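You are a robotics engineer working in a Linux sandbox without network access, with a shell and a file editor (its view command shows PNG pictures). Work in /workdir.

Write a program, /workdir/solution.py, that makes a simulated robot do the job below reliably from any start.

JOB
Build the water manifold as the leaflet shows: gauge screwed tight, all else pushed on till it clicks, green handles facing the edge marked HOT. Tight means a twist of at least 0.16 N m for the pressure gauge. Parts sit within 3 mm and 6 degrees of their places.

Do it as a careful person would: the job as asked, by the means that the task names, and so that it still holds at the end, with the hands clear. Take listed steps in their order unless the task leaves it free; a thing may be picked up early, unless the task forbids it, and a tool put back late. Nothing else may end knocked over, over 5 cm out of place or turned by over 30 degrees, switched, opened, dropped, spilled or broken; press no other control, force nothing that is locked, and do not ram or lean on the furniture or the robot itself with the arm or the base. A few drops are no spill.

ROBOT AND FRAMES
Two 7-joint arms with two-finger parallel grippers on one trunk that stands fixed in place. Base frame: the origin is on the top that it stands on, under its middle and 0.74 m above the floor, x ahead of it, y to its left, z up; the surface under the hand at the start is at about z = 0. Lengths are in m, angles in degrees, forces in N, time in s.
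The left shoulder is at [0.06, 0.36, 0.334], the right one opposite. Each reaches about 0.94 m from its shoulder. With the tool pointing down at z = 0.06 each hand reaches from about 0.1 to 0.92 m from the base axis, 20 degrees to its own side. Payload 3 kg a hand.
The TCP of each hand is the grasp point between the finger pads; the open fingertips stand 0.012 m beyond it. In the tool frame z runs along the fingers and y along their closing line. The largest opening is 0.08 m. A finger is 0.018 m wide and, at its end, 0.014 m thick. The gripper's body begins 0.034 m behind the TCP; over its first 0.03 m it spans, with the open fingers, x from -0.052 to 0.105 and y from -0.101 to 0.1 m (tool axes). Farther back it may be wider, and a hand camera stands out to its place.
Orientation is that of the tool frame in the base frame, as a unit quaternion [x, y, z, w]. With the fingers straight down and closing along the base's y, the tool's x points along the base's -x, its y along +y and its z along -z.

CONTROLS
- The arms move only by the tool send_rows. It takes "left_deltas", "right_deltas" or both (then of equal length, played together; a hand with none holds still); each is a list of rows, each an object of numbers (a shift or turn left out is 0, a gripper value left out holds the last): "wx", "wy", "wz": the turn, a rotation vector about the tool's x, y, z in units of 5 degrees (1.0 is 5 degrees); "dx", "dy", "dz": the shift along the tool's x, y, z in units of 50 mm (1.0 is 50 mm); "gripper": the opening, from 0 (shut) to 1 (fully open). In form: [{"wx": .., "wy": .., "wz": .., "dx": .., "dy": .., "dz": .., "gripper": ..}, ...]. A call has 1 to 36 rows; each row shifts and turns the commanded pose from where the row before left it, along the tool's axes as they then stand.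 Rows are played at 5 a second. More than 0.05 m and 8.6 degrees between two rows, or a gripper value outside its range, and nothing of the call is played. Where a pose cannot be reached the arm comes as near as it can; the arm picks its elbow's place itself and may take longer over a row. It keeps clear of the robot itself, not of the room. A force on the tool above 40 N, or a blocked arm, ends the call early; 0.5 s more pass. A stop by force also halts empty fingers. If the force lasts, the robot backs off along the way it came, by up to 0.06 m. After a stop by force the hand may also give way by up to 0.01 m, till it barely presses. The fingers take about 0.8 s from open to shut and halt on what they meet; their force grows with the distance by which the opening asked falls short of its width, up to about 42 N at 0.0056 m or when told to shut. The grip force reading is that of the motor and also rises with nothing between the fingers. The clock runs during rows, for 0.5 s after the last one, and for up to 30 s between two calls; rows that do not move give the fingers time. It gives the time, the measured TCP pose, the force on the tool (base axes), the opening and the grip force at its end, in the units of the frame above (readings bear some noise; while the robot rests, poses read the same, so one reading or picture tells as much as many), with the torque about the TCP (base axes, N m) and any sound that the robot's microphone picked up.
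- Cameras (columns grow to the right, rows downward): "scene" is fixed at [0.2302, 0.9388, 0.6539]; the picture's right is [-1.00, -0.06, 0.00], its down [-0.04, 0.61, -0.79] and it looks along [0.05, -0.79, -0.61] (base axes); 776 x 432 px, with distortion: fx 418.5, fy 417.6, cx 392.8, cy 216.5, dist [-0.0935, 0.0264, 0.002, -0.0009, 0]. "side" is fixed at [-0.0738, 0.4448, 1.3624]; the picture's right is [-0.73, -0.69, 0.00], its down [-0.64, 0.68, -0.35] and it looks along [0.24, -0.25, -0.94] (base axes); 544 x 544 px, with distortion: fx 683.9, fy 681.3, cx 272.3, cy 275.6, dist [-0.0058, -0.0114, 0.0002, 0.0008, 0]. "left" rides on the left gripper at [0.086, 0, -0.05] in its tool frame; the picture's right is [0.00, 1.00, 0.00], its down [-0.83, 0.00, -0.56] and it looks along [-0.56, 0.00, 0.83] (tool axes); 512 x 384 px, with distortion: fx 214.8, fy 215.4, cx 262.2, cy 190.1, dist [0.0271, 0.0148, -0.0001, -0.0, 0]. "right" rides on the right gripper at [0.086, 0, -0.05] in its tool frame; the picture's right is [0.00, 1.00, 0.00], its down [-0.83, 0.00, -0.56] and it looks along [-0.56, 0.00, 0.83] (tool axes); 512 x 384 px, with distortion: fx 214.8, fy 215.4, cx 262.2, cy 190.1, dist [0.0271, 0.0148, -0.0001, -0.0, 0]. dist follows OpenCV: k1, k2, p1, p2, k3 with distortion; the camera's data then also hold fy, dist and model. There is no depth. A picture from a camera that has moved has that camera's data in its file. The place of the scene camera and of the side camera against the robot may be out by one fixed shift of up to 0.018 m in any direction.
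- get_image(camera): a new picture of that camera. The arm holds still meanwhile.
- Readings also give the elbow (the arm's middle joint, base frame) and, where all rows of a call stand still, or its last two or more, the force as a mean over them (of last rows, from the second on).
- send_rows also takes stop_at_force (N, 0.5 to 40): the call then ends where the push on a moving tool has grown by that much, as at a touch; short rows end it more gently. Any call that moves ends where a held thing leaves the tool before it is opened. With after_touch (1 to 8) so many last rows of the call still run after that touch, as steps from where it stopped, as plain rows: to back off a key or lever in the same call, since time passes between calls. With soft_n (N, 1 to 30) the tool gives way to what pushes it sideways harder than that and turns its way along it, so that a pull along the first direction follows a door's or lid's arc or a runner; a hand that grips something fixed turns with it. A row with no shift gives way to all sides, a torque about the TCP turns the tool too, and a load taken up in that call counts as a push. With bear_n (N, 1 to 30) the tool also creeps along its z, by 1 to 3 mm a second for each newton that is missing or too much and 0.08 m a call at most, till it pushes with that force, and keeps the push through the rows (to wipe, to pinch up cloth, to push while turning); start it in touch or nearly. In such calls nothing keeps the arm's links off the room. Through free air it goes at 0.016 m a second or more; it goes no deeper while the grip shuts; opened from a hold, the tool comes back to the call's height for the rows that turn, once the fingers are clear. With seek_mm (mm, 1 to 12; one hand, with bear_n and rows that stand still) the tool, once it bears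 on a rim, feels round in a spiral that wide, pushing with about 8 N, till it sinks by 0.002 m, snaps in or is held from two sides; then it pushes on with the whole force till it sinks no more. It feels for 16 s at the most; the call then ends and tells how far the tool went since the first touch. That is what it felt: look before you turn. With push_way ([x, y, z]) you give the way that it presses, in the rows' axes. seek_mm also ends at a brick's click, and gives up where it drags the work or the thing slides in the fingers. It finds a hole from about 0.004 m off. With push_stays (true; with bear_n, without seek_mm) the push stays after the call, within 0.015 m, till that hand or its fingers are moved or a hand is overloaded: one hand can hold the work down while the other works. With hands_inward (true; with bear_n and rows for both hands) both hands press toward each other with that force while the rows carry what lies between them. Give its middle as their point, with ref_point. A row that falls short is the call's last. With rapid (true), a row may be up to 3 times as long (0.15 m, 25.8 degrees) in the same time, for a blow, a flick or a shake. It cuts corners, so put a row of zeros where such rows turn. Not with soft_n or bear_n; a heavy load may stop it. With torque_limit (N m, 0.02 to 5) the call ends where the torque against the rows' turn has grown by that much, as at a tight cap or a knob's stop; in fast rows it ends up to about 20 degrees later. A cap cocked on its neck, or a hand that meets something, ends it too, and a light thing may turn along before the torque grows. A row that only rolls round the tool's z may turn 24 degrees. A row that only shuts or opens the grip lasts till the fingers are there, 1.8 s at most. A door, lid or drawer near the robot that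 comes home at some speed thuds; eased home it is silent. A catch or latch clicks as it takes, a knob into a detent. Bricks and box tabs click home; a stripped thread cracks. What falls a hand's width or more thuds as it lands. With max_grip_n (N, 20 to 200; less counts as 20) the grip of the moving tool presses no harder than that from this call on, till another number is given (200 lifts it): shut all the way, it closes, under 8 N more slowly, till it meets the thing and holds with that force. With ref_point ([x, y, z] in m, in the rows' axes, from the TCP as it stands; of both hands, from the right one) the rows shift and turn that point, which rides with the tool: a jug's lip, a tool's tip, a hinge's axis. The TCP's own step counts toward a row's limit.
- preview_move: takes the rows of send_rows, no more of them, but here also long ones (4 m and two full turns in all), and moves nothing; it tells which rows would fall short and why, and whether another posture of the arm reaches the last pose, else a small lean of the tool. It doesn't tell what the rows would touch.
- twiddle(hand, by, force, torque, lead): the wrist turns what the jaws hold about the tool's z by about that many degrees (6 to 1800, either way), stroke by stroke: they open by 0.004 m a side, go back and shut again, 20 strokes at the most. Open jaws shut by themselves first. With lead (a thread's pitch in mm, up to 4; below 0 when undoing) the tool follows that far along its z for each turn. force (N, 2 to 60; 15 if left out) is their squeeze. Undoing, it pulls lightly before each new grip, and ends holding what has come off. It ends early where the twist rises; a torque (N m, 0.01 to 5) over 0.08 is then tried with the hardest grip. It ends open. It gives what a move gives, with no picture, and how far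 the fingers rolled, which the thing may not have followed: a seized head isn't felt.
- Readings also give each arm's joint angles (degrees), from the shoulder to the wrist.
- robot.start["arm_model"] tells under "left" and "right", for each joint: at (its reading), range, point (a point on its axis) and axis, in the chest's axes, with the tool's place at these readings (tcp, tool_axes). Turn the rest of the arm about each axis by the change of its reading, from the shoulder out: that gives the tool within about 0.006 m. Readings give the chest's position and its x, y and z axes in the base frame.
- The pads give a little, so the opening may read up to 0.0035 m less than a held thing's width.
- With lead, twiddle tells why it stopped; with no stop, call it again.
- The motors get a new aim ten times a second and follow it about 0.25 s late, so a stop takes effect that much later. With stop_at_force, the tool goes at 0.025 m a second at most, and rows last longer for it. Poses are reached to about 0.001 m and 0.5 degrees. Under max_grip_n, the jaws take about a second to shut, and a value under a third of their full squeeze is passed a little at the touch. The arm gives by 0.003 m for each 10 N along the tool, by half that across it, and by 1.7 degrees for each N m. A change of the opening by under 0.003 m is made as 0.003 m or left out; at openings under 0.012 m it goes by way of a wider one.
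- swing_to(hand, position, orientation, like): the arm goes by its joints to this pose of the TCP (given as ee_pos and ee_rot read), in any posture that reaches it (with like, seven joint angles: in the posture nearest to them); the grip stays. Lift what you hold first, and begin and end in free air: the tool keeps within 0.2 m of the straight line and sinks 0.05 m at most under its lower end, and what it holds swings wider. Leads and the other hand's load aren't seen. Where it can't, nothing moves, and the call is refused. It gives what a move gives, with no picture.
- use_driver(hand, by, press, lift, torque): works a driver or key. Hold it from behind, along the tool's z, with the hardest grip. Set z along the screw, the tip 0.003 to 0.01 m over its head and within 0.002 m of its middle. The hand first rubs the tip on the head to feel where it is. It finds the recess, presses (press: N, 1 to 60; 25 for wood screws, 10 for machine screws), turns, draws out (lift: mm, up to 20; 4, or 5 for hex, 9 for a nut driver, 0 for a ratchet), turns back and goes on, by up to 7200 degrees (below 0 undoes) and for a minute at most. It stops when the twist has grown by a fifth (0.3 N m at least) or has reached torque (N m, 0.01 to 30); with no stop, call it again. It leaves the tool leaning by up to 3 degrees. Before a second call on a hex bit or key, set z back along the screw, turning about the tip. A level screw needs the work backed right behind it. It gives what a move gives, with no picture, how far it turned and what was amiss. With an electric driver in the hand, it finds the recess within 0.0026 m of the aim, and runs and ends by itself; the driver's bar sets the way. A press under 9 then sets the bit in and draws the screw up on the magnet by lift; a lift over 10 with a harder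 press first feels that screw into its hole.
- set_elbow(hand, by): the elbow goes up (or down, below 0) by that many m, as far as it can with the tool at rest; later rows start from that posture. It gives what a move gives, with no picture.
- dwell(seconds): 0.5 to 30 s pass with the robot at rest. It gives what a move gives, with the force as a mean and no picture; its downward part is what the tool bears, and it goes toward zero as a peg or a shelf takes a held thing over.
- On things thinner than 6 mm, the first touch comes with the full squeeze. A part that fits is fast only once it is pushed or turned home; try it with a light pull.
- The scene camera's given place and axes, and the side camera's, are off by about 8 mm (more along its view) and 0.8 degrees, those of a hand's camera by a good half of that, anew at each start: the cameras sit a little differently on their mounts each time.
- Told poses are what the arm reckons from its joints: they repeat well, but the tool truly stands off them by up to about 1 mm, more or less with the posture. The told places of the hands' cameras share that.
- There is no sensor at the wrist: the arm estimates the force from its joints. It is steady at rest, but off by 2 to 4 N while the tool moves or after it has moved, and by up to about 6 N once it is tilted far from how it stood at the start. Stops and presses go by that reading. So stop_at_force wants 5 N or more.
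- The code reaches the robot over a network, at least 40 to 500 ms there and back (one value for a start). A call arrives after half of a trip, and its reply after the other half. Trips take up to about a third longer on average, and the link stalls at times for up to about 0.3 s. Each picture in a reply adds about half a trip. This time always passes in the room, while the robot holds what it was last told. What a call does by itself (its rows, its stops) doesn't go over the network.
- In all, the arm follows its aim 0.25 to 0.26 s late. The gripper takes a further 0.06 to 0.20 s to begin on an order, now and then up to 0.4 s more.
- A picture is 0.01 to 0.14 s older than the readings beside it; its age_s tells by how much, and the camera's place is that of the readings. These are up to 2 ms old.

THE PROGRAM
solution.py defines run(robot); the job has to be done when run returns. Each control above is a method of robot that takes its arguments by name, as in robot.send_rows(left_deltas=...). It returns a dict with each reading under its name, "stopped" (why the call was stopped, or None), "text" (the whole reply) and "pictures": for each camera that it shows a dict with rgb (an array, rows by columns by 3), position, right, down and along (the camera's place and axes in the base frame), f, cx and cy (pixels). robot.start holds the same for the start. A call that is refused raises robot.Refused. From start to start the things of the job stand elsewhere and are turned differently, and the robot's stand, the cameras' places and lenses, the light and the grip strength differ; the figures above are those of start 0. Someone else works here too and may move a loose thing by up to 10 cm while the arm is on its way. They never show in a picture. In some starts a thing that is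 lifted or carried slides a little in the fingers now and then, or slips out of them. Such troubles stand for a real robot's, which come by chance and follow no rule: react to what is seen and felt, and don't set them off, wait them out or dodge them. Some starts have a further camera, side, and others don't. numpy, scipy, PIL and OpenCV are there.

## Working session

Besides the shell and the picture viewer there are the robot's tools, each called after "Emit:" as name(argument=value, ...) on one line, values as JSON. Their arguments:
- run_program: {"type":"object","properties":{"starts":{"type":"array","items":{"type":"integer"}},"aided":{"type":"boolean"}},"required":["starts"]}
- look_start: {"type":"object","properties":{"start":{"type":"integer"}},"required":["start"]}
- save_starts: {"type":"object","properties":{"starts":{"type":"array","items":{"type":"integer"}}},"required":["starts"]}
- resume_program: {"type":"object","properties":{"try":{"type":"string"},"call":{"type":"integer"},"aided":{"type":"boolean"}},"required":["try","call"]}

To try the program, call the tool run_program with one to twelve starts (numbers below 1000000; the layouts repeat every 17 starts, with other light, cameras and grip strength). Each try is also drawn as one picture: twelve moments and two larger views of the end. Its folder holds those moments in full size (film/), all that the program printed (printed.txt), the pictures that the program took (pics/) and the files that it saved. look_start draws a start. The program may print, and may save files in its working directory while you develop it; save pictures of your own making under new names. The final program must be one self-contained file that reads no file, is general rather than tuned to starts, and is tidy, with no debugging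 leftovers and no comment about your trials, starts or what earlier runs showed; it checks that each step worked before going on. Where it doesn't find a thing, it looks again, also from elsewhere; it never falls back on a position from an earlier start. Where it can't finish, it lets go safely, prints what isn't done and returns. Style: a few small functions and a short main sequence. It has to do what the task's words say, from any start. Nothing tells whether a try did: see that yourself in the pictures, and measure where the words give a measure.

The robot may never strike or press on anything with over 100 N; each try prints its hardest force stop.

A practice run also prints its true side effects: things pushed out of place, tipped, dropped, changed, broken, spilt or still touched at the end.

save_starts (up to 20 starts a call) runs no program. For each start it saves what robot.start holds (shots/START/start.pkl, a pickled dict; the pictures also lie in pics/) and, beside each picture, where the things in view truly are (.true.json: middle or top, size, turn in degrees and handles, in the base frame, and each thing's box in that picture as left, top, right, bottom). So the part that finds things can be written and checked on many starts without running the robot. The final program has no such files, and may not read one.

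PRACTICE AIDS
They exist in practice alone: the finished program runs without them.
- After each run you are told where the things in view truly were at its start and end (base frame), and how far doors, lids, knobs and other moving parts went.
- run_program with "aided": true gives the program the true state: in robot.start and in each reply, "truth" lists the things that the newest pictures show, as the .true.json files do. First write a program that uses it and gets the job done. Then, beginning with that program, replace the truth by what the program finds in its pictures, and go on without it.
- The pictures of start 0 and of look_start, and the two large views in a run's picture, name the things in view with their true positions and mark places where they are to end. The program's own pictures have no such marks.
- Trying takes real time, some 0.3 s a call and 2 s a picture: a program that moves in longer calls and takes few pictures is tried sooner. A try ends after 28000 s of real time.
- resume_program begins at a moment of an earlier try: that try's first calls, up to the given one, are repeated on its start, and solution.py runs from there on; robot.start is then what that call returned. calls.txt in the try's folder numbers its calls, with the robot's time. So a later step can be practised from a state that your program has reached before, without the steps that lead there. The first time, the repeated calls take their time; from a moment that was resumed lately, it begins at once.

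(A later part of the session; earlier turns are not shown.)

```bash
cd /workdir; cat src/30_sight.py src/35_parts.py
```

```text
# ---------------------------------------------------------------- pictures

WHITE, DARK, COPPER, BRASS, GREEN, RED, BLUE, COLOURED = range(8)
FINGER_OUTLINE = [(.01, -.001, .013), (.01, .016, .013), (.011, -.001, -.01), (.011, .019, -.01),
                  (.013, .008, -.034), (.013, .032, -.034)]


def ramp(values, low, high):
    return np.clip((values - low) / (high - low), 0, 1)


def grey_of(rgb, white, widths):
    """The colour of the picture's grey parts, mostly the table, narrowed down from a first guess."""
    pixels = rgb[::4, ::4].reshape(-1, 3)
    for width in widths:
        tint = pixels / white
        off = np.ptp(tint, axis=1) / tint.mean(1)
        white = np.median(pixels[off <= max(width, np.quantile(off, 0.02))], 0)
    return white


def balanced(rgb, casts):
    """The picture scaled so that grey reads (1, 1, 1). Its colour cast is added to those of its camera so far."""
    rgb = rgb.astype(np.float32) + 1
    casts.append(unit(grey_of(rgb, np.ones(3), (0.45, 0.3, 0.2, 0.1, 0.1))))
    cast = np.median(casts, 0)
    return (rgb / cast / norm(grey_of(rgb, cast, [0.08]))).astype(np.float32)


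def colour_maps(rgb):
    """How well each pixel shows each of the colours, from 0 to 1."""
    hue, strength, light = cv2.split(cv2.cvtColor(cv2.GaussianBlur(rgb, (0, 0), 0.6), cv2.COLOR_RGB2HSV))

    def tone(middle, flat, zero, weak, strong):
        return ramp(np.abs((hue - middle + 180) % 360 - 180), zero, flat) * ramp(strength, weak, strong)

    plain = ramp(strength, 0.45, 0.2)
    return np.stack([plain * ramp(light, 1.05, 1.35), ramp(light, 1.0, 0.6) * ramp(strength, 0.6, 0.35),
                     tone(21, 4, 10, 0.35, 0.52), tone(40, 6, 12, 0.43, 0.53), tone(125, 35, 60, 0.1, 0.25),
                     tone(2, 8, 15, 0.3, 0.55), tone(222, 20, 35, 0.2, 0.45), 1 - plain], -1)


class Picture:
    """A picture of a hand camera, with the hand as it then stood."""

    def __init__(self, data, arm):
        self.arm, self.tool, self.opening = arm, arm.tool, arm.opening
        self.covers = Part(arm.load.kind, arm.tool @ arm.load.frame).solids() if arm.load else []
        self.told = pose(data["position"], np.transpose([data["right"], data["down"], data["along"]]))
        self.focal = np.array([data["f"], data.get("fy", data["f"])])
        self.middle = np.array([data["cx"], data["cy"]])
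        self.lens = np.array(data.get("dist", [0.0] * 5), float)
        self.rgb = balanced(data["rgb"], arm.casts)
        self.colours = colour_maps(self.rgb)
        self.shades = cv2.GaussianBlur(np.log(self.rgb + 0.15), (0, 0), 0.7)

    @property
    def camera(self):
        error = self.arm.mount_error
        return self.told @ pose(error[:3], Rot.from_rotvec(error[3:]).as_matrix())

    def of_load(self):
        """The same picture in the tool's frame, with the load as a thing to look at."""
        picture = copy.copy(self)
        picture.told, picture.tool, picture.covers = inverse(self.tool) @ self.told, np.eye(4), []
        return picture

    def without(self, solids):
        """The same picture with these solids covered up."""
        picture = copy.copy(self)
        picture.covers = self.covers + solids
        return picture

    def project(self, points):
        camera = self.camera
        local = (points - camera[:3, 3]) @ camera[:3, :3]
        flat = local[..., :2] / np.maximum(local[..., 2:], 1e-4)
        square = np.minimum(dot(flat, flat), 4)
        k1, k2, p1, p2, k3 = self.lens
        skew = 2 * flat * (flat @ [[p2], [p1]]) + square * [p2, p1]
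        return (flat * (1 + square * (k1 + square * (k2 + square * k3))) + skew) * self.focal + self.middle

    def rays(self, pixels):
        flat = cv2.undistortPoints(((pixels - self.middle) / self.focal)[:, None], np.eye(3), self.lens)[:, 0]
        return unit(np.c_[flat, np.ones(len(flat))] @ self.camera[:3, :3].T)

    def open_view(self):
        """1 for the pixels that neither the hand nor anything that is covered up hides, else 0."""
        mask = np.ones(self.rgb.shape[:2], np.float32)
        mask[:2] = mask[-2:] = mask[:, :2] = mask[:, -2:] = 0
        finger = np.array([(x * wide, self.opening / 2 + y, z) for x in (-1, 1) for wide, y, z in FINGER_OUTLINE])
        blocks = [placed(self.tool, finger[corners] * [1, side, 1]) for side in (-1, 1)
                  for corners in ([0, 1, 2, 3, 6, 7, 8, 9], [2, 3, 4, 5, 8, 9, 10, 11])]
        for block in blocks + [solid.corners() for solid in self.covers]:
            if (placed(inverse(self.told), block)[:, 2] < 0.01).any():
                continue
            pixels = np.clip(self.project(block), -2000, 2000)
            cv2.fillConvexPoly(mask, cv2.convexHull(pixels.astype(np.int32)), 0)
        mask[int(self.project(placed(self.tool, [0.02, 0, -0.03]))[1]):] = 0
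        return mask

    def shows(self, point, radius, slant):
        """Whether the point lies in open view, with this much round it, at most so many degrees off straight below."""
        return (angle_between(self.camera[:3, 3] - point, UP) < slant
                and self.sample(self.open_view(), grid(level(point), radius, radius / 2)).min() == 1)

    def sample(self, image, points):
        """The image's values where a grid of points (rows, columns, 3) falls."""
        pixels = self.project(points).astype(np.float32)
        return cv2.remap(image, pixels[..., 0], pixels[..., 1], cv2.INTER_LINEAR)


def grid(frame, half, spacing):
    """Points spread over the frame's x-y plane."""
    x, y = (np.arange(-round(h / spacing), round(h / spacing) + 1) * spacing for h in np.broadcast_to(half, 2))
    return frame[:3, 3] + x[:, None, None] * frame[:3, 0] + y[:, None] * frame[:3, 1]


def mean_view(pictures, image_of, points):
    """An image of each picture, laid on the grid of points and averaged over the pictures that see them."""
    seen = [p.sample(p.open_view(), points) for p in pictures]
    total = sum(p.sample(image_of(p), points) * s for p, s in zip(pictures, seen))
    return total / np.maximum(sum(seen, np.zeros(points.shape[:2], np.float32)), 1)


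def peak(values, points):
    return points[np.unravel_index(values.argmax(), values.shape)], values.max()


# ---------------------------------------------------------------- the board

# The board's frame lies under its middle; its -x points to the edge marked HOT. Ports count from 1.
BAR_X = {"hot": -0.048, "cold": 0.048}
PORT_TOP, CLAMP_Y = 0.079, 0.116
WORK_AREA = (np.array([0.36, 0.15, 0.0]), (0.34, 0.55))  # middle and half sides
TABLE_AREA = (np.array([0.36, 0.15, 0.0]), (0.45, 0.65))


def port(bar, number):
    return np.array([BAR_X[bar], 0.058 * (3.5 - number), PORT_TOP])


SPIGOTS = np.array([port(bar, n) for bar in BAR_X for n in range(1, 7) if (bar, n) != ("cold", 6)])


def find_board(pictures):
    """The board's rough frame: two copper bars, with red clamps on the hot one and blue on the cold one."""
    spacing = 0.003
    points = grid(level(WORK_AREA[0] + 0.048 * UP), WORK_AREA[1], spacing)
    marks = {COPPER: [(x, y, weight) for x, weight in ((-.048, 1), (.048, 1), (0, -1), (-.09, -.5), (.09, -.5))
                      for y in np.linspace(-.17, .17, 18)] + [(x, y, -2) for x in (-.048, .048) for y in (-.2, .2)],
             RED: [(BAR_X["hot"], y, 8) for y in (-CLAMP_Y, CLAMP_Y)],
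             BLUE: [(BAR_X["cold"], y, 8) for y in (-CLAMP_Y, CLAMP_Y)]}
    maps = {c: np.pad(ndimage.gaussian_filter(mean_view(pictures, lambda p: p.colours[..., c], points), 1), 80) for c in marks}
    found = []
    for yaw in range(-180, 180, 2):
        score = 0
        for colour, spots in marks.items():
            offsets = np.round(np.array(spots)[:, :2] @ turn(UP, yaw)[:2, :2].T / spacing).astype(int) + 80
            for (i, j), spot in zip(offsets, spots):
                score = score + spot[2] * maps[colour][i:i + points.shape[0], j:j + points.shape[1]]
        centre, best = peak(score, points)
        found.append((best, yaw, centre * FLAT))
    best, yaw, centre = max(found, key=lambda f: f[0])
    if best < 25:
        raise Trouble("the board is not in sight")
    return pose(centre, turn(UP, yaw))


def spigot_response(picture, points, spacing):
    """How well each point of a grid is the middle of a spigot's dark end."""
    radius, blur = 0.0064, max(0.0005, spacing)
    away = norm(grid(np.eye(4), radius + 3 * blur, spacing), axis=-1) - radius
    ring = away * np.exp(-0.5 * (away / blur) ** 2)
    ring = np.where(ring > 0, ring / ring[ring > 0].sum(), -ring / ring[ring < 0].sum())
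    return cv2.filter2D(picture.sample(picture.rgb @ np.float32([1, 0, -0.7]), points), -1, ring)


def spigots_seen(picture, board, slack):
    """(spigot, pixel) for each spigot in the picture, searched as one pattern first and then one by one."""
    spots = [(spigot, at) for spigot, at in zip(SPIGOTS, placed(board, SPIGOTS)) if picture.shows(at, 0.008, 55)]
    if not spots:
        return []
    offsets = grid(np.eye(4), slack + 0.009, 0.001)
    together = sum(ndimage.maximum_filter(spigot_response(picture, at + offsets, 0.001), 5) for _, at in spots)
    shift = peak(ndimage.gaussian_filter(together, 1)[9:-9, 9:-9], offsets[9:-9, 9:-9])[0]
    seen = []
    for spigot, at in spots:
        points = grid(level(at + shift), 0.013, 0.0002)
        middle, response = peak(spigot_response(picture, points, 0.0002)[42:-42, 42:-42], points[42:-42, 42:-42])
        if response > 0.1:
            seen.append((spigot, picture.project(middle)))
    return seen


def calibrate(arm, pictures, board, yaw_doubt=1.0):
    """Fits how the arm's camera sits on its mount, and the board's frame, to the spigots in the pictures."""
    def frame(values):
        arm.mount_error = values[:6]
        return board @ pose([*values[6:8], 0], turn(UP, np.degrees(values[8])))

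    def misses(values, sights, stray):
        trial = frame(values)
        pixels = np.concatenate([(p.project(placed(trial, spigots)) - seen).ravel() for p, spigots, seen in sights])
        return np.r_[stray * np.arctan(pixels / stray), values[:6] / 0.01, values[8] / yaw_doubt]

    values = np.r_[arm.mount_error, 0, 0, 0]
    for slack in (0.024, 0.012, 0.002):
        sights = [(p, spigots_seen(p, frame(values), slack)) for p in pictures]
        sights = [(p, *map(np.array, zip(*seen))) for p, seen in sights if len(seen) >= 3]
        if not sights:
            raise Trouble("the %s camera does not see the spigots" % arm.hand)
        fit = least_squares(misses, values, args=(sights, slack * 400), x_scale=1e-3)
        values = fit.x
    if len(fit.fun) < 40 or np.median(np.abs(fit.fun)) > 0.6:
        raise Trouble("the %s camera's pictures do not fit the board" % arm.hand)
    return frame(values)


# ---------------------------------------------------------------- the leaflet's stand

LEAFLET_WIDTH, LEAFLET_HEIGHT, LEAFLET_LEAN = 0.42, 0.31, 30


def crossings(a, b):
    """Points in space where the rays of like features in two pictures meet."""
    sift = cv2.SIFT_create(contrastThreshold=0.02)
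    (spots_a, marks_a), (spots_b, marks_b) = (
        sift.detectAndCompute(np.clip(p.rgb.mean(2) * 128, 0, 255).astype(np.uint8), p.open_view().astype(np.uint8))
        for p in (a, b))
    pairs = cv2.BFMatcher(crossCheck=True).match(marks_a, marks_b)
    rays_a = a.rays(np.array([spots_a[pair.queryIdx].pt for pair in pairs]))
    rays_b = b.rays(np.array([spots_b[pair.trainIdx].pt for pair in pairs]))
    across, baseline = np.cross(rays_a, rays_b), b.camera[:3, 3] - a.camera[:3, 3]
    points = a.camera[:3, 3] + rays_a * dot(np.cross(baseline, rays_b), across) / dot(across, across)
    return points[np.abs(unit(across) @ baseline) < 0.005]


def find_leaflet(row, pictures):
    """The leaning leaflet and the stand behind it, as a box: its plane from a row of pictures, its ends from all."""
    points = np.vstack([crossings(a, b) for a, b in zip(row, row[1:])])
    points = points[(points[:, 2] > 0) & (points[:, 2] < 0.28)]
    planes = []
    for yaw in np.arange(-90, 90, 0.25):
        axes = turn(UP, yaw) @ turn([0, 1, 0], LEAFLET_LEAN)
        alike = np.exp(-(np.subtract.outer(points @ axes[:, 0], points @ axes[:, 0]) / 0.003) ** 2)
        planes.append((alike.sum(1).max(), points[alike[alike.sum(1).argmax()] > 0.3], axes))
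    _, printed, axes = max(planes, key=lambda plane: plane[0])
    if len(printed) < 30:
        raise Trouble("the leaflet is not in sight")
    foot = np.median(printed @ axes, 0) @ axes.T
    foot -= axes[:, 2] * foot[2] / axes[2, 2]
    shifts, half = np.linspace(-0.4, 0.4, 401), round(LEAFLET_WIDTH / 0.004)
    sheet = mean_view(pictures, lambda p: p.shades[..., 1], grid(pose(foot + 0.06 * axes[:, 2], axes[:, [2, 1, 0]]), (0.07, 0.4), 0.002))
    lower_edge = ramp(np.abs(ndimage.gaussian_filter(sheet, 1, order=(2, 0))[:18]).max(0), 0.01, 0.03)
    sides = ramp(np.median(np.abs(ndimage.gaussian_filter(sheet, 1.5, order=(0, 1))[12:]), 0), 0, 0.02)
    covered = (np.abs(np.subtract.outer(shifts, (printed - foot) @ axes[:, 1])) < LEAFLET_WIDTH / 2).mean(1)
    fits = ndimage.uniform_filter1d(lower_edge, 2 * half) + covered + 0.1 * np.roll(sides, half) * np.roll(sides, -half)
    foot += axes[:, 1] * shifts[fits.argmax()]
    return Box(foot + axes @ [0.06, 0, LEAFLET_HEIGHT / 2], axes, (0.064, LEAFLET_WIDTH / 2 + 0.008, LEAFLET_HEIGHT / 2))


# ---------------------------------------------------------------- the parts

@dataclass(eq=False)
class Kind:
    """A kind of part. Its frame lies at its foot, with z along it and x toward the handle, if it has one."""
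    name: str
    outline: list  # from the foot's middle to the top's: (radius, height, colour of the surface that ends there)
    body: tuple  # where it is widest and is held: (radius, from height, to height, colour)
    grip_at: float
    tilts: tuple = (0, 90, 180)  # in which it can rest
    stands_at: float = 0.0  # the height of its foot in its rack
    handle: Box = None

    def __post_init__(self):
        self.radius, self.length = max(r for r, _, _ in self.outline), self.outline[-1][1]
        self.rims, self.flanks = [], []
        ends = [np.array([r, 0.0, z]) for r, z, _ in [(0, 0, None)] + self.outline]
        faces = [(b - a, np.cross([0, 1, 0], unit(b - a)), colour)
                 for a, b, (_, _, colour) in zip(ends, ends[1:], self.outline)]
        for k, (way, normal, colour) in enumerate(faces):
            if colour is None:
                continue
            for end, inward, j in ((ends[k], way, k - 1), (ends[k + 1], -way, k + 1)):
                if end[0]:
                    beyond = faces[j][1] * (faces[j][2] == colour)
                    for spin in np.linspace(0, 360, 8 + int(end[0] / 0.0012), endpoint=False):
                        self.rims.append(np.r_[(np.array([end, [0, 1, 0], inward, normal, beyond]) @ turn(UP, spin).T).ravel(), colour])
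            count = int((ends[k + 1] - ends[k])[2] / 0.005)
            self.flanks += [(*(ends[k] + t * (ends[k + 1] - ends[k]))[::2], colour) for t in (np.arange(count) + 0.5) / count]
        radius, low, high, _ = self.body
        self.core = np.array([(0, 0, z, min(z, self.length - z, next(r for r, top, _ in self.outline if top >= z)))
                              for z in np.linspace(0.005, self.length - 0.005, 8)])
        self.balls = list(self.core) + [(*(radius - 0.005) * turn(UP, spin)[:2, 0], z, 0.005)
                                        for z in (low + 0.005, high - 0.005) for spin in range(0, 360, 45)]
        if self.handle:
            self.balls += [(*(self.handle.centre + z * UP), 0.006) for z in (-0.01, 0, 0.01)]
            for normal, beyond in ((a, b) for a in SIX_WAYS for b in SIX_WAYS if a @ b == 0):
                along = np.cross(normal, beyond)
                for t in np.linspace(-0.7, 0.7, 6) if along[2] else [0]:
                    point = self.handle.centre + (normal + beyond + t * along) * self.handle.half
                    self.rims.append(np.r_[point, along, -2 * beyond * self.handle.half, normal, beyond, GREEN])
        self.rims, self.flanks, self.balls = map(np.array, (self.rims, self.flanks, self.balls))

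    def at_rest(self, tilt, yaw, height):
        """Its frame where it rests at a tilt, with the point at this height of its axis over the origin."""
        axes = turn(UP, yaw) @ turn([0, 1, 0], tilt)
        lowest = min(z * axes[2, 2] - r * np.sin(np.radians(tilt)) for r, z, _ in self.outline)
        return pose(-height * axes[:, 2] * FLAT - lowest * UP, axes)

    def edges(self, eyes):
        """For each eye (n, 3) in the part's frame, its edges: points, steps across their faces, colours, which are seen."""
        rims = np.broadcast_to(self.rims, (len(eyes),) + self.rims.shape)
        point, along, inward, normal, beyond = (rims[..., k:k + 3] for k in range(0, 15, 3))
        sight = unit(eyes[:, None] - point)
        seen = (dot(normal, sight) > 0.1) & (dot(beyond, sight) <= 0)
        across = np.cross(along, sight)
        across *= dot(across, inward) / (dot(across, across) + 1e-9)

        radius, height, colour = np.tile(self.flanks, (2, 1)).T[..., None]
        side = np.repeat([1, -1], len(self.flanks))[:, None]
        away = norm(eyes[:, None, :2], axis=-1, keepdims=True) + 1e-9
        toward, ratio = eyes[:, None] * FLAT / away, np.minimum(radius / away, 1)
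        out = ratio * toward + side * np.sqrt(1 - ratio ** 2) * np.cross(UP, toward)
        point = np.concatenate([point, radius * out + height * UP], 1)
        seen = np.concatenate([seen, ratio < 0.5], 1)[..., 0] & ~self.hides(point, eyes[:, None] - point)
        return point, np.concatenate([across, -2 * radius * out], 1), np.r_[self.rims[:, 15], colour[:, 0]].astype(int), seen

    def hides(self, points, ways):
        radius, low, high, _ = self.body
        limits = np.sort((np.array([low + 0.001, high - 0.001]) - points[..., 2:]) / (ways[..., 2:] + 1e-9), -1)
        first, last = np.maximum(limits[..., :1], 0), limits[..., 1:]
        nearest = np.clip(-dot(points[..., :2], ways[..., :2]) / dot(ways[..., :2], ways[..., :2]), first, last)
        return (first < last)[..., 0] & (norm((points + nearest * ways)[..., :2], axis=-1) < radius - 0.0015)


COLLAR = [(.008, 0, None), (.012, 0, DARK), (.013, .0035, DARK)]
GAUGE = Kind("gauge", [(.006, 0, BRASS), (.006, .0265, BRASS), (.025, .0265, DARK), (.025, .0464, DARK),
                       (.023, .0464, None), (0, .0464, WHITE)], (.025, .0265, .0464, WHITE), 0.038,
             tilts=(0, 54, 90, 180), stands_at=0.008)
STOP = Kind("end stop", COLLAR + [(.013, .026, BRASS), (.0095, .03, BRASS), (0, .03, BRASS)], (.013, 0, .026, BRASS), 0.02)
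VALVE = Kind("valve", COLLAR + [(.013, .0565, BRASS), (.012, .06, WHITE), (.008, .06, WHITE), (0, .06, COLOURED)],
             (.013, 0, .06, BRASS), 0.048, handle=Box(np.array([.022, 0, .031]), np.eye(3), np.array([.0025, .004, .015])))
ARRESTOR = Kind("arrestor", COLLAR + [(.013, .02, BRASS), (.011, .02, BRASS), (.011, .096, COPPER),
                                      (.006, .106, COPPER), (0, .106, COPPER)], (.011, 0, .096, COPPER), 0.087, (0, 91))
BLUE_STUB, RED_STUB = (
    Kind(name, [(.0064, 0, DARK), (.008, 0, colour), (.008, .1, colour), (.0064, .1, colour), (0, .1, DARK)],
         (.008, 0, .1, colour), 0.085, (0, 90)) for name, colour in (("blue stub", BLUE), ("red stub", RED)))
KINDS = (GAUGE, VALVE, ARRESTOR, BLUE_STUB, RED_STUB, STOP)


@dataclass(eq=False)
class Part:
    kind: Kind
    frame: np.ndarray

    @property
    def foot(self):
        return self.frame[:3, 3]

    @property
    def middle(self):
        return placed(self.frame, np.mean(self.kind.body[1:3]) * UP)

    @property
    def tilt(self):
        return angle_between(self.frame[:3, 2], UP)

    def solids(self):
        (radius, low, _, _), handle, axes = self.kind.body, self.kind.handle, self.frame[:3, :3]
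        solids = [Rod(placed(self.frame, low * UP), axes[:, 2], radius, self.kind.length - low)]
        solids += [Rod(self.foot, axes[:, 2], self.kind.outline[0][0], low)] if low else []
        return solids + ([Box(placed(self.frame, handle.centre), axes, handle.half)] if handle else [])

    def balls(self):
        return carried(self.kind.balls, self.frame[None])[0]


def likeness(kind, frames, pictures, blur=0.0, lenient=0.0):
    """How well the pictures show the kind's edges at each of the frames (n, 4, 4), from 0 to 1."""
    total, weight = np.zeros(len(frames)), np.zeros(len(frames))
    for picture in pictures:
        view = picture.open_view()
        middles = frames[:, :3, 3] + frames[:, :3, 2] * kind.length * 0.7
        inside = np.flatnonzero(picture.sample(view, middles[None])[0] > 0.5)
        if not len(inside):
            continue
        axes, feet = frames[inside, :3, :3], frames[inside, None, :3, 3]
        eyes = ((picture.camera[:3, 3] - feet) @ axes)[:, 0]
        point, inward, colour, seen = kind.edges(eyes)
        pixel = norm(eyes[:, None] - point, axis=-1, keepdims=True) / picture.focal[0]
        width = norm(inward, axis=-1, keepdims=True) + 1e-9
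        edge, step = (picture.project((point + s * inward / width * pixel) @ axes.swapaxes(1, 2) + feet) for s in (0, 1))
        near = np.maximum(1.3, blur / pixel)
        deep = np.maximum(near, np.minimum(3, width / pixel / 2))

        def across(image, reach):
            return [cv2.remap(image, (edge + s * reach * (step - edge)).astype(np.float32), None, cv2.INTER_LINEAR) for s in (1, -1)]

        seen &= np.minimum(*across(view, deep)) > 0.5
        contrast = norm(np.subtract(*across(picture.shades, near)), axis=-1)
        member, member_out = (values[:, np.arange(len(colour)), colour] for values in across(picture.colours, deep))
        fits = (lenient + (1 - lenient) * member * (1 - 0.85 * member_out)) * contrast / (contrast + 0.25)
        counts = seen * (ramp(width / pixel, -1, 3) / pixel)[..., 0]
        total[inside] += (fits * counts).sum(1)
        weight[inside] += counts.sum(1) + 0.03 * (1 / pixel[..., 0]).sum(1)
    return total / np.maximum(weight, 1e-9)


def refine(kind, frame, pictures, pivot, spread, rounds=7):
    """The frame that fits best near the given one, and its likeness.

    It may shift (m) along and turn (degrees) about the axes of the pivot frame, by about the six values of spread.
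    """
    rng = np.random.default_rng(0)
    middle, width = np.zeros(6), np.array(spread, float)
    count = 40 * np.count_nonzero(spread)
    for blur in np.geomspace(max(spread[:3]) / 2, 0.0003, rounds):
        trials = middle + width * rng.normal(size=(count, 6))
        trials[0] = middle
        best = trials[np.argsort(-likeness(kind, varied(frame, pivot, trials), pictures, blur))[:count // 8]]
        middle, width = best.mean(0), 0.35 * width + 0.7 * best.std(0)
    found = varied(frame, pivot, middle[None])
    return found[0], likeness(kind, found, pictures)[0]


def varied(frame, pivot, changes):
    moves = np.tile(np.eye(4), (len(changes), 1, 1))
    moves[:, :3, 3], moves[:, :3, :3] = changes[:, :3], Rot.from_rotvec(changes[:, 3:], degrees=True).as_matrix()
    return pivot @ moves @ inverse(pivot) @ frame


def likely_frames(kind, tilt, pictures, points, where=True):
    """Frames of the kind resting at a tilt on each point of a grid that has its colour."""
    height = kind.length * (0.3 if tilt else 0.8)
    colour = int(min(kind.flanks, key=lambda flank: abs(flank[1] - height))[2]) if tilt else kind.body[3]
    rests = np.array([kind.at_rest(tilt, yaw, height) for yaw in (range(0, 360, 20) if tilt % 180 else [0])])
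    shown = mean_view(pictures, lambda p: cv2.dilate(p.colours[..., colour], np.ones((5, 5))),
                      points + placed(rests[0], height * UP))
    spots = points[where & (shown > 0.4)]
    frames = np.tile(rests, (len(spots), 1, 1))
    frames[:, :3, 3] += np.repeat(spots, len(rests), 0)
    return frames


def turned_to_handle(kind, frame, pictures):
    """The frame, spun about its z till its x points to the middle of the green handle."""
    if not kind.handle:
        return frame
    spins = np.arange(-180, 180, 2)
    frames = varied(frame, frame, np.outer(spins, [0, 0, 0, 0, 0, 1]))
    spots = kind.handle.centre + np.outer(np.linspace(-0.014, 0.014, 8), UP)
    green = np.zeros(len(spins))
    for picture in pictures:
        eyes = ((picture.camera[:3, 3] - frame[:3, 3]) @ frames[:, :3, :3])[:, None]
        shown = picture.sample(picture.colours[..., GREEN], spots @ frames[:, :3, :3].swapaxes(1, 2) + frame[:3, 3])
        green += ((shown - 0.1) * ~kind.hides(spots, eyes - spots)).mean(1) / (eyes ** 2).sum((1, 2))
    best = spins[ndimage.gaussian_filter1d(green, 3, mode="wrap").argmax()]
    away = (spins - best + 180) % 360 - 180
    weights = np.maximum(green - 0.3 * green.max(), 0) * (np.abs(away) < 25) + 1e-9
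    return frame @ level(np.zeros(3), best + np.average(away, weights=weights))


def fitted_to(kind, frame, pictures):
    """The part that fits best near a rough frame, and its likeness. One that stands on end stays on end."""
    on_end = abs(frame[2, 2]) > 0.999
    spread = np.array([.002, .002, 0, 0, 0, 0] if on_end else [.002, .002, .003, 7, 7, 0])
    for scale in (1,) if on_end else (1, 0.5):
        frame = turned_to_handle(kind, frame, pictures)
        frame, score = refine(kind, frame, pictures, pose(Part(kind, frame).middle, frame[:3, :3]), scale * spread, 5)
    return Part(kind, turned_to_handle(kind, frame, pictures)), score


def parts_seen(kind, frames, pictures, count):
    """(part, likeness) for the frames that look most like the kind and differ from each other, best first."""
    scores = np.concatenate([[]] + [likeness(kind, frames[k:k + 500], pictures, 0.002) for k in range(0, len(frames), 500)])
    found = []
    while len(found) < count and scores.max(initial=0) > 0.1:
        frame = frames[scores.argmax()]
        found.append(fitted_to(kind, frame, pictures))
        scores[(norm(frames[:, :3, 3] - frame[:3, 3], axis=1) < 1.6 * kind.radius) & (frames[:, :3, 2] @ frame[:3, 2] > 0.85)] = 0
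    return sorted(found, key=lambda pair: -pair[1])


def shift_of(load, picture):
    """A load's new frame if it has slid down or swung between the fingers by more than can be misjudged, else None."""
    down = picture.tool[:3, :3].T @ -UP
    changes = [(np.outer(np.arange(-0.004, 0.028, 0.0005), [*down, 0, 0, 0]), 0.003, 1.0)]
    if load.kind is ARRESTOR and load.tilt < 168:
        changes.append((np.outer(np.arange(-24, 24, 0.5), [0, 0, 0, 0, 1, 0]), 3, 0.97))
    found = []
    for steps, least, weight in changes:
        frames = varied(load.frame, np.eye(4), steps)
        fits = ndimage.gaussian_filter1d(likeness(load.kind, frames, [picture.of_load()], 0.001, 0.4), 1)
        best = steps[fits.argmax()]
        note("shift", load.kind.name, best[:3] @ down * 1e3, best[4], fits.max(), fits[norm(steps, axis=1).argmin()])
        found.append((weight * fits.max(), frames[fits.argmax()] if best[:3] @ down + abs(best[4]) > least else None))
    return max(found, key=lambda pair: pair[0])[1]
```

```bash
cd /workdir; cat src/40_arm.py src/50_bench.py
```

```text
# ---------------------------------------------------------------- moving an arm

PARKED = {"left": np.array([0.0, -35, -50, 135, -30, 70, -35]), "right": np.array([0.0, -25, 0, 130, 0, 75, 0])}
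OPEN = 0.08
GENTLE = 12  # N: moves near things end at this force
SIGHT_LINE = unit(np.array([-0.4, 0.0, 0.92]))  # in tool axes: the middle of what the fingers leave free to see
LOW_AIR = Box(np.zeros(3), np.eye(3), (3, 3, 0.05))  # not travelled through, as things get moved about in it


class Arm:
    def __init__(self, robot, hand, bench):
        self.robot, self.hand, self.bench = robot, hand, bench
        self.mount_error, self.casts = np.zeros(6), []  # of its camera
        self.board = None  # the board's frame, as this arm measures it
        self.load = None  # the part in the fingers, with its frame in the tool's
        self.refused = np.zeros((0, 7))  # postures that the robot would not go through
        self.read(robot.start)
        self.lens_at = placed(inverse(self.tool), robot.start["pictures"][hand]["position"])

    @property
    def other(self):
        return self.bench.arms[HANDS[self.hand == "right"]]

    def read(self, reply):
        self.reply = reply
        self.tool = pose(reply[self.hand + "_ee_pos"], Rot.from_quat(reply[self.hand + "_ee_rot"]).as_matrix())
        self.aim = self.tool  # the commanded frame, from which rows count
        self.joints = np.array(reply[self.hand + "_joint angles"], float)
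        self.opening = reply[self.hand + "_width"]
        self.force = np.array(reply[self.hand + "_force"], float)
        if self.load and (self.opening < 0.006 or "left the tool" in str(reply["stopped"])):
            part, self.load = Part(self.load.kind, self.tool @ self.load.frame), None
            self.bench.slipped(part)
            raise Trouble("the %s slipped out of the %s hand" % (part.kind.name, self.hand))
        return reply

    def tool_balls(self):
        """The hand and its load, the latter also where it would be after a slide."""
        balls = hand_balls(self.opening)
        return np.vstack([balls, self.load.balls(), self.load.balls() + [0, 0, 0.015, 0]]) if self.load else balls

    def clearance(self, joints, tool_balls, solids, other_joints):
        """Free room round the arm in each posture, beyond what the robot itself keeps free."""
        balls = arm_balls(self.hand, joints, tool_balls)
        far = balls[:, 20:len(LINK_BALLS) + len(PALM_BALLS) + 2 * len(FINGER_BALLS)]
        other = arm_balls(self.other.hand, other_joints, hand_balls(OPEN))[0, 1:]
        from_refused = np.abs(joints[:, None] - self.refused).max(2).min(1, initial=360)
        return np.min([room_gap(balls[:, 10:], solids), ball_gap(far, FEET) - FOOT_ROOM,
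                       ball_gap(far, balls[:, :11]) - SELF_ROOM, ball_gap(balls[:, 5:], other) - ARM_ROOM,
                       0.002 * (from_refused - 10), 0.01 * joint_margin(joints)], 0)

    def posture_for(self, frames, tool_balls, solids, room=0.002, near=None):
        """The best posture at the first tool frame from which the arm can follow all of them, and its cost."""
        track = np.stack([postures(self.hand, f[:3, 3], f[:3, :3]) for f in frames], 1)
        margin = joint_margin(track).min(1)
        usable = (margin > 3) & (np.abs(np.diff(track, axis=1)).max((1, 2), initial=0) < 25)
        track, margin = track[usable], margin[usable]
        first = track[:, 0]
        cost = 0.15 * np.maximum(15 - margin, 0) + np.abs(first) @ [.004, 0, .008, 0, .008, 0, .004]
        cost += 0.02 * np.maximum(15 - first[:, 5], 0)
        if near is not None:
            cost += 0.003 * np.abs(first - near).sum(1)
        for k in np.argsort(cost)[:24:3]:
            if self.clearance(track[k], tool_balls, solids, PARKED[self.other.hand]).min() > room:
                return first[k], cost[k]
        return None, np.inf

    def raised(self, joints, height):
        """The nearest posture with the tool straight above where it is in this one."""
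        frame = link_frames(self.hand, joints)[0, 7]
        choice = postures(self.hand, frame[:3, 3] * FLAT + height * UP, frame[:3, :3])
        away = np.where(joint_margin(choice) > 3, np.abs(choice - joints).sum(1), np.inf)
        return choice[away.argmin()] if away.min() < np.inf and height > frame[2, 3] else joints

    def route(self, goal):
        """Postures that lead to the goal by straight, free joint moves, as low and direct as may be."""
        solids, balls = self.bench.solids() + [LOW_AIR], self.tool_balls()
        ends = np.array([self.joints, goal])
        at_ends = np.minimum(self.clearance(ends, balls, solids, self.other.joints), 0.02)

        def free(a, b):
            steps = np.linspace(a, b, int(np.abs(b - a).max() / 2) + 2)
            away = np.abs(steps[:, None] - ends).max(2)
            need = np.minimum(0.02, (at_ends - 0.002 + 0.001 * np.maximum(away - 2, 0)).min(1))
            return all((self.clearance(steps[k::4], balls, solids, self.other.joints) >= need[k::4]).all()
                       for k in range(min(4, len(steps))))

        top = link_frames(self.hand, ends)[:, 7, 2, 3].max()
        for path in itertools.chain([ends], ([ends[0], *(self.raised(end, top + extra) for end in ends), ends[1]]
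                                             for extra in (0, 0.03, 0.06, 0.1, 0.15))):
            if all(map(free, path, path[1:])):
                return shortened(path, free)
        return shortened(tree_path(ends, free, np.random.default_rng(int(self.reply["time_s"] * 10))), free)

    def swing(self, joints, halvings=2):
        """One straight joint move, made in halves where the robot refuses it. False if it refuses those too."""
        frame = link_frames(self.hand, joints)[0, 7]
        try:
            self.read(self.robot.swing_to(hand=self.hand, position=frame[:3, 3].tolist(), like=joints.tolist(),
                                          orientation=Rot.from_matrix(frame[:3, :3]).as_quat().tolist()))
        except self.robot.Refused:
            note("REF", self.hand, self.joints.round().tolist(), joints.round().tolist())
            if not halvings:
                self.refused = np.vstack([self.refused, joints])
            return halvings and self.swing((self.joints + joints) / 2, halvings - 1) and self.swing(joints, halvings - 1)
        note_off(self, joints)
        if self.reply["stopped"]:
            raise Trouble("the %s arm was stopped on its way" % self.hand)
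        self.aim = frame
        return True

    def travel(self, goal):
        """Goes to a posture, with the other arm out of the way; a load is carried in short, slow moves."""
        if np.abs(goal - self.joints).max() < 0.5:
            return
        if np.abs(self.other.joints - PARKED[self.other.hand]).max() > 10 and goal is not PARKED[self.hand]:
            self.other.travel(PARKED[self.other.hand])
        for _ in range(4):
            path, stops = self.route(goal), []
            for a, b in zip(path, path[1:]):
                way = norm(np.diff(link_frames(self.hand, np.linspace(a, b, 9))[:, 7, :3, 3], axis=0), axis=1).sum()
                count = max(np.abs(b - a).max() / 70, way / 0.08 if self.load else 0)
                stops += list(np.linspace(a, b, int(count) + 2)[1:])
            if all(map(self.swing, stops)):
                return
        raise NoWay("the robot refuses the %s arm's way" % self.hand)

    def send(self, rows, **options):
        return self.read(self.robot.send_rows(**{self.hand + "_deltas": rows}, **options))

    def line(self, frame, step=0.03, **options):
        """Leads the tool straight to the frame, in rows of at most this length."""
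        axes, way = self.aim[:3, :3], frame[:3, 3] - self.aim[:3, 3]
        spin = Rot.from_matrix(axes.T @ frame[:3, :3]).as_rotvec(degrees=True)
        count = int(min(30, np.ceil(max(norm(way) / step, norm(spin) / 7, 1))))
        rows = []
        for _ in range(count):
            values = np.r_[axes.T @ way / count / 0.05, spin / count / 5]
            rows.append(dict(zip(("dx", "dy", "dz", "wx", "wy", "wz"), values.tolist())))
            axes = axes @ Rot.from_rotvec(spin / count, degrees=True).as_matrix()
        if not self.send(rows, **options)["stopped"]:
            self.aim = frame
        return self.reply

    def ease_to(self, frame):
        if self.line(frame, stop_at_force=GENTLE)["stopped"] or norm(self.tool[:3, 3] - frame[:3, 3]) > 0.004:
            raise Trouble("the %s hand met something" % self.hand)

    def rise(self, height):
        self.line(shifted(self.aim, height * UP), stop_at_force=2 * GENTLE)

    def set_opening(self, opening):
        aim = self.aim
        self.send([{"gripper": float(np.clip(opening / OPEN, 0, 1))}])
        self.aim = aim

    def look(self):
        return Picture(self.robot.get_image(camera=self.hand)["pictures"][self.hand], self)

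    def viewpoint(self, point, distance, attitudes):
        """A posture for a picture of the point: in the first attitude (yaw, lean) that is easy, else the least hard."""
        options = [(7, None)]
        for farther, (yaw, lean) in itertools.product((0, 0.07, 0.14), attitudes):
            axes = attitude(yaw * MIRROR[self.hand], lean)
            frame = pose(point - axes @ (self.lens_at + (distance + farther) * SIGHT_LINE), axes)
            joints, cost = self.posture_for([frame], self.tool_balls(), self.bench.solids(), room=0.015)
            if cost < 2.6:
                return joints
            options.append((cost + 10 * farther, joints))
        return min(options, key=lambda option: option[0])[1]

    def look_at(self, point, distance, attitudes):
        """A list of one picture of the point, or of none if the arm cannot get there."""
        joints = self.viewpoint(point, distance, attitudes)
        if joints is not None:
            with suppress(NoWay):
                self.travel(joints)
                return [self.look()]
        return []


def tree_path(ends, free, rng):
    """A free path between two postures, found by growing a tree from each toward the other."""
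    trees = [[ends[0]]], [[ends[1]]]
    for attempt in range(2000):
        side = attempt % 2
        aim = ends[0] + rng.uniform(-0.2, 1.2) * (ends[1] - ends[0]) + rng.normal(0, rng.uniform(10, 50), 7)
        aim = np.clip(aim, JOINT_RANGE[:, 0] + 4, JOINT_RANGE[:, 1] - 4)
        branch = min(trees[side], key=lambda b: norm(b[-1] - aim))
        node = branch[-1] + (aim - branch[-1]) * min(1, 45 / norm(aim - branch[-1]))
        if free(branch[-1], node):
            trees[side].append(branch + [node])
            facing = min(trees[1 - side], key=lambda b: norm(b[-1] - node))
            if free(node, facing[-1]):
                note("TREE", attempt)
                return (branch + [node] + facing[::-1])[::1 - 2 * side]
    raise NoWay("there is no free way for the arm")


def shortened(path, free):
    short, k = [path[0]], 0
    while k < len(path) - 1:
        k = next(j for j in range(len(path) - 1, k, -1) if j == k + 1 or free(path[k], path[j]))
        short.append(path[k])
    return short


# ---------------------------------------------------------------- the bench

@dataclass(eq=False)
class Place:
    """Where a part belongs: on which port, at what height its foot meets it, and how much deeper it is home."""
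    kind: Kind
    bar: str
    number: int
    mouth: float = PORT_TOP
    depth: float = 0.019
    part: Part = None  # what has been put on
    fast: bool = False  # it has clicked, or is tight
    tries: int = 0
    done: bool = False

    def __str__(self):
        return "%s on %s port %d" % (self.kind.name, self.bar, self.number)

    def frame(self, board):
        return board @ level(port(self.bar, self.number) * FLAT + (self.mouth - self.depth) * UP, 180)


def leaflet_steps():
    valves = {"cold": (2, 3, 4), "hot": (2, 4, 5)}
    return [[Place(GAUGE, "cold", 6, depth=0.01)],
            [Place(STOP, "cold", 5), Place(STOP, "hot", 3), Place(STOP, "hot", 6)],
            *([Place(VALVE, bar, n) for n in valves[bar]] for bar in ("cold", "hot")),
            [Place(ARRESTOR, "cold", 1), Place(ARRESTOR, "hot", 1)],
            *([Place(kind, bar, n, mouth=0.12) for n in valves[bar]]
              for kind, bar in ((BLUE_STUB, "cold"), (RED_STUB, "hot")))]


FROM_ABOVE = [(0, 30), (0, 15), (30, 30), (-30, 30), (90, 30), (0, 0), (-90, 30), (180, 15)]
FROM_THREE_SIDES = [[(yaw + more, lean) for lean in (0, 15, -20, 35) for more in (0, 30, -30, 60, -60)] for yaw in (0, 110, -110)]
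SURE, LIKELY, ABSENT = 0.29, 0.2, 0.12  # likenesses
UNSEEN = (Box(np.array([0.62, 0.15, 0.0]), np.eye(3), (0.32, 0.45, 0.27)),  # kept clear of till the table is surveyed
          Box(np.array([0.4, 0.15, 0.0]), np.eye(3), (0.27, 0.5, 0.11)))


class Bench:
    """What is known of the things on the table."""

    def __init__(self, robot):
        self.arms = {hand: Arm(robot, hand, self) for hand in HANDS}
        self.steps = leaflet_steps()
        self.places = [place for places in self.steps for place in places]
        self.fixtures, self.racks, self.holes, self.loose = [], [], [], []
        self.unseen = list(UNSEEN)
        self.lost_at = None  # where a part was last known to be

    @property
    def board(self):
        return self.arms["right"].board

    @property
    def parts(self):
        return self.loose + [place.part for place in self.places if place.part]

    def things(self, but=None):
        """The solids that stand on the table, racks aside."""
        return TRUNK + PEDESTALS + self.fixtures + [solid for part in self.parts if part is not but for solid in part.solids()]

    def solids(self, but=None):
        return [TABLE] + WORKSPACE_SIDES + self.unseen + self.racks + self.things(but)

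    def missing(self, kind):
        known = self.parts + [arm.load for arm in self.arms.values() if arm.load]
        return sum(place.kind is kind for place in self.places) - sum(part.kind is kind for part in known)

    def in_the_open(self, points, but=None):
        """Which points of the table, near the board, leave a hand room to work."""
        x, y, _ = np.moveaxis(placed(inverse(self.board), points), -1, 0)
        return ((np.abs(x - 0.015) < 0.185) & (np.abs(y) < 0.42) & (room_over(points, PEDESTALS) > 0.16)
                & (room_over(points, TRUNK) > 0.1) & (room_over(points, self.racks + self.things(but), (0.01, 0.1, 0.2)) > 0.045))

    def survey(self, aside):
        """Finds the leaflet and the board from high above, then the cameras' mounts and the parts from closer by."""
        right, self.unseen, self.loose = self.arms["right"], list(UNSEEN), []
        high = [p for y in (-0.05, 0.1, 0.25) for p in right.look_at([0.36, y, 0] + aside, 0.41, [(0, 15), (0, 25)])]
        board = calibrate(right, high, find_board(high))
        self.unseen[0] = find_leaflet(high, high)
        pictures = []
        for arm in self.arms.values():
            near = placed(board, [0, 0, PORT_TOP]) - [0, 0.05 * MIRROR[arm.hand], 0] + aside / 2
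            views = [p for distance, attitudes in (
                (0.2, [(0, 30), (0, 15)]), (0.17, [(90, 30), (90, 15), (60, 15)]), (0.2, [(170, 15), (150, 0)]),
                (0.17, [(-60, 15), (-60, 0), (-40, 15)])) for p in arm.look_at(near, distance, attitudes)]
            arm.board = board = calibrate(arm, views + high, board) if arm is right else calibrate(arm, views, board, 0.002)
            pictures += views + self.look_round(arm)
        self.fixtures = board_solids(self.board) + [find_leaflet(high, high + pictures)]
        for kind in KINDS:
            frames = likely_frames(kind, 0, pictures, grid(level(WORK_AREA[0] + kind.stands_at * UP), WORK_AREA[1], 0.003))
            found = parts_seen(kind, self.possible(kind, frames), pictures, 9)
            self.loose += [part for part, score in found[:self.missing(kind)] if score > SURE]
        self.holes = [Part(part.kind, part.frame) for part in self.loose if part.kind not in (VALVE, STOP)]
        self.racks = [Box(hole.foot * FLAT, self.board[:3, :3], (0.028, 0.028, 0.02)) for hole in self.holes]
        self.unseen = []
        for part in self.loose:
            if part.kind.handle and not any(picture.shows(part.middle, 0.02, 30) for picture in pictures):
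                pictures += self.views_of(part.middle, 0.2, [FROM_ABOVE])
                part.frame = fitted_to(part.kind, part.frame, pictures)[0].frame

    def look_round(self, arm):
        """Pictures of the table round the board's end on the arm's side."""
        side = -MIRROR[arm.hand] * np.sign(arm.board[1, 1])
        aims = placed(arm.board, [(0.085, 0.28 * side, 0.05), (-0.115, 0.28 * side, 0.05), (-0.015, 0.37 * side, 0.05)])
        return [p for aim in aims for p in arm.look_at(aim, 0.23, FROM_ABOVE)]

    def views_of(self, point, distance, sides):
        """Pictures of a point from each side that can be reached, by the arm that is at work or else the nearer."""
        views = []
        for arm in sorted(self.arms.values(), key=lambda a: norm(a.tool[:3, 3] - point) + norm(FOOT[a.hand] - point) / 2):
            if len(views) < min(2, len(sides)) and not arm.other.load:
                views += [p for side in sides for p in arm.look_at(point, distance, side)]
        return views

    def possible(self, kind, frames):
        """Those of the frames at which a part would not stick in something else."""
        return frames[room_gap(carried(kind.core, frames), self.things()) > -0.009]

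    def find(self, kind, pictures, middle, half):
        """(part, likeness) of what looks like the kind in an area, however it rests on the table, board or racks."""
        board, *bars, leaflet = self.fixtures
        known = bars + [Box(leaflet.centre + 0.04 * leaflet.axes[:, 2], leaflet.axes, leaflet.half)]
        unknown = [p.without(known + [solid for part in self.parts for solid in part.solids()]) for p in pictures]
        points = grid(level(middle * FLAT), half, 0.003)
        seen_twice = sum(p.sample(p.open_view(), points + 0.03 * UP) * (norm(points - p.camera[:3, 3], axis=-1) < 0.42)
                         for p in pictures) > min(len(pictures), 2) - 0.5
        frames = [likely_frames(kind, tilt, unknown, points, seen_twice) for tilt in kind.tilts]
        frames += [hole.frame[None] for hole in self.holes if hole.kind is kind and (np.abs(hole.foot - middle)[:2] < half).all()]
        for height, tilt in itertools.product((0.005, 0.019, 0.04, 0.06), {*kind.tilts, 65, 80, 100, 115}):
            raised = likely_frames(kind, tilt, unknown, points + height * UP, seen_twice)
            frames.append(raised[np.abs(room_gap(carried(kind.core, raised), self.racks + [board] + bars)) < 0.004])
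        frames = self.possible(kind, np.vstack(frames))
        note("frames", kind.name, len(frames))
        frames = frames[np.random.default_rng(0).permutation(len(frames))[:20000]]
        return [(part, score) for part, score in parts_seen(kind, frames, pictures, 6)
                if len(self.possible(kind, part.frame[None]))]

    def slipped(self, part):
        """Notes where a part left the fingers. Right over a free place of its kind, it may have landed on the port."""
        self.lost_at = part.middle * FLAT
        for place in self.places:
            frame = place.frame(self.board)
            if place.kind is part.kind and not place.part and norm((frame[:3, 3] - part.foot) * FLAT) < 0.006:
                place.part = Part(part.kind, frame)

    def forget(self, part):
        self.loose = [other for other in self.loose if other is not part]
        for place in self.places:
            if place.part is part:
                place.part = None

    def lose(self, part):
        self.forget(part)
        self.lost_at = part.middle * FLAT
        raise Trouble("the %s is not where it was" % part.kind.name)

    def gone(self, part, pictures):
        """Whether the pictures show the part's place without the part."""
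        top, others = placed(part.frame, 0.9 * part.kind.length * UP), self.things(but=part)
        clear = [p for p in pictures if p.shows(top, 0.02, 45) and p.shows(part.middle, 0.02, 45)
                 and room_over(np.linspace(part.middle, p.camera[:3, 3], 30), others, [0]).min() > 0.005]
        return bool(clear) and likeness(part.kind, part.frame[None], clear, 0.0015)[0] < ABSENT

    def overviews(self):
        """Sets of pictures of one stretch of the table after another, first of where something was lost."""
        if self.lost_at is not None:
            yield self.views_of(self.lost_at, 0.24, FROM_THREE_SIDES)
        for arm in sorted(self.arms.values(), key=lambda a: norm(a.tool[:3, 3] - self.board[:3, 3])):
            yield self.look_round(arm)
        for x, y in ((0, -.1), (0, .1), (-.2, 0), (.25, -.35), (0, -.55), (-.25, -.35), (.25, .35), (0, .5), (-.25, .38), (.4, 0)):
            yield self.views_of(placed(self.board, [x, y, 0]), 0.3, FROM_THREE_SIDES)

    def search(self):
        """Finds every part that is missing, taking a close look at each thing that may be one."""
        for pictures in self.overviews():
            self.loose = [part for part in self.loose if not self.gone(part, pictures)]
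            for kind in KINDS:
                while self.missing(kind) and self.confirm(self.find(kind, pictures, *TABLE_AREA)):
                    pass
            if not any(map(self.missing, KINDS)):
                self.lost_at = None
                return
        raise Trouble("one %s is nowhere to be seen" % next(filter(self.missing, KINDS)).name)

    def confirm(self, candidates):
        """Looks closely at the likeliest candidates in turn, and notes the first part that is really there."""
        seen = []
        for rough, score in candidates:
            note("rough", rough.kind.name, score, rough.middle, rough.tilt)
            if score < LIKELY or len(seen) == 2 or any(norm(rough.middle - spot) < 0.04 for spot in seen):
                continue
            seen.append(rough.middle)
            views = self.views_of(rough.middle, 0.15, FROM_THREE_SIDES)
            found = self.find(rough.kind, views, rough.middle, 0.05) if len(views) > 1 else [(rough, score)]
            note_found(found)
            if found and found[0][1] > SURE - 0.04 * (rough.kind is GAUGE):
                self.loose.append(found[0][0])
                return True
        return False


def board_solids(board):
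    solids = [Box(board[:3, 3], board[:3, :3], (0.11, 0.2, 0.018))]
    for bar, x in BAR_X.items():
        solids.append(Box(placed(board, [x, 0, 0.037]), board[:3, :3], (0.016, 0.18, 0.02)))
        solids += [Rod(placed(board, port(bar, n) * FLAT), UP, 0.0095, PORT_TOP) for n in range(1, 7)]
    return solids
```

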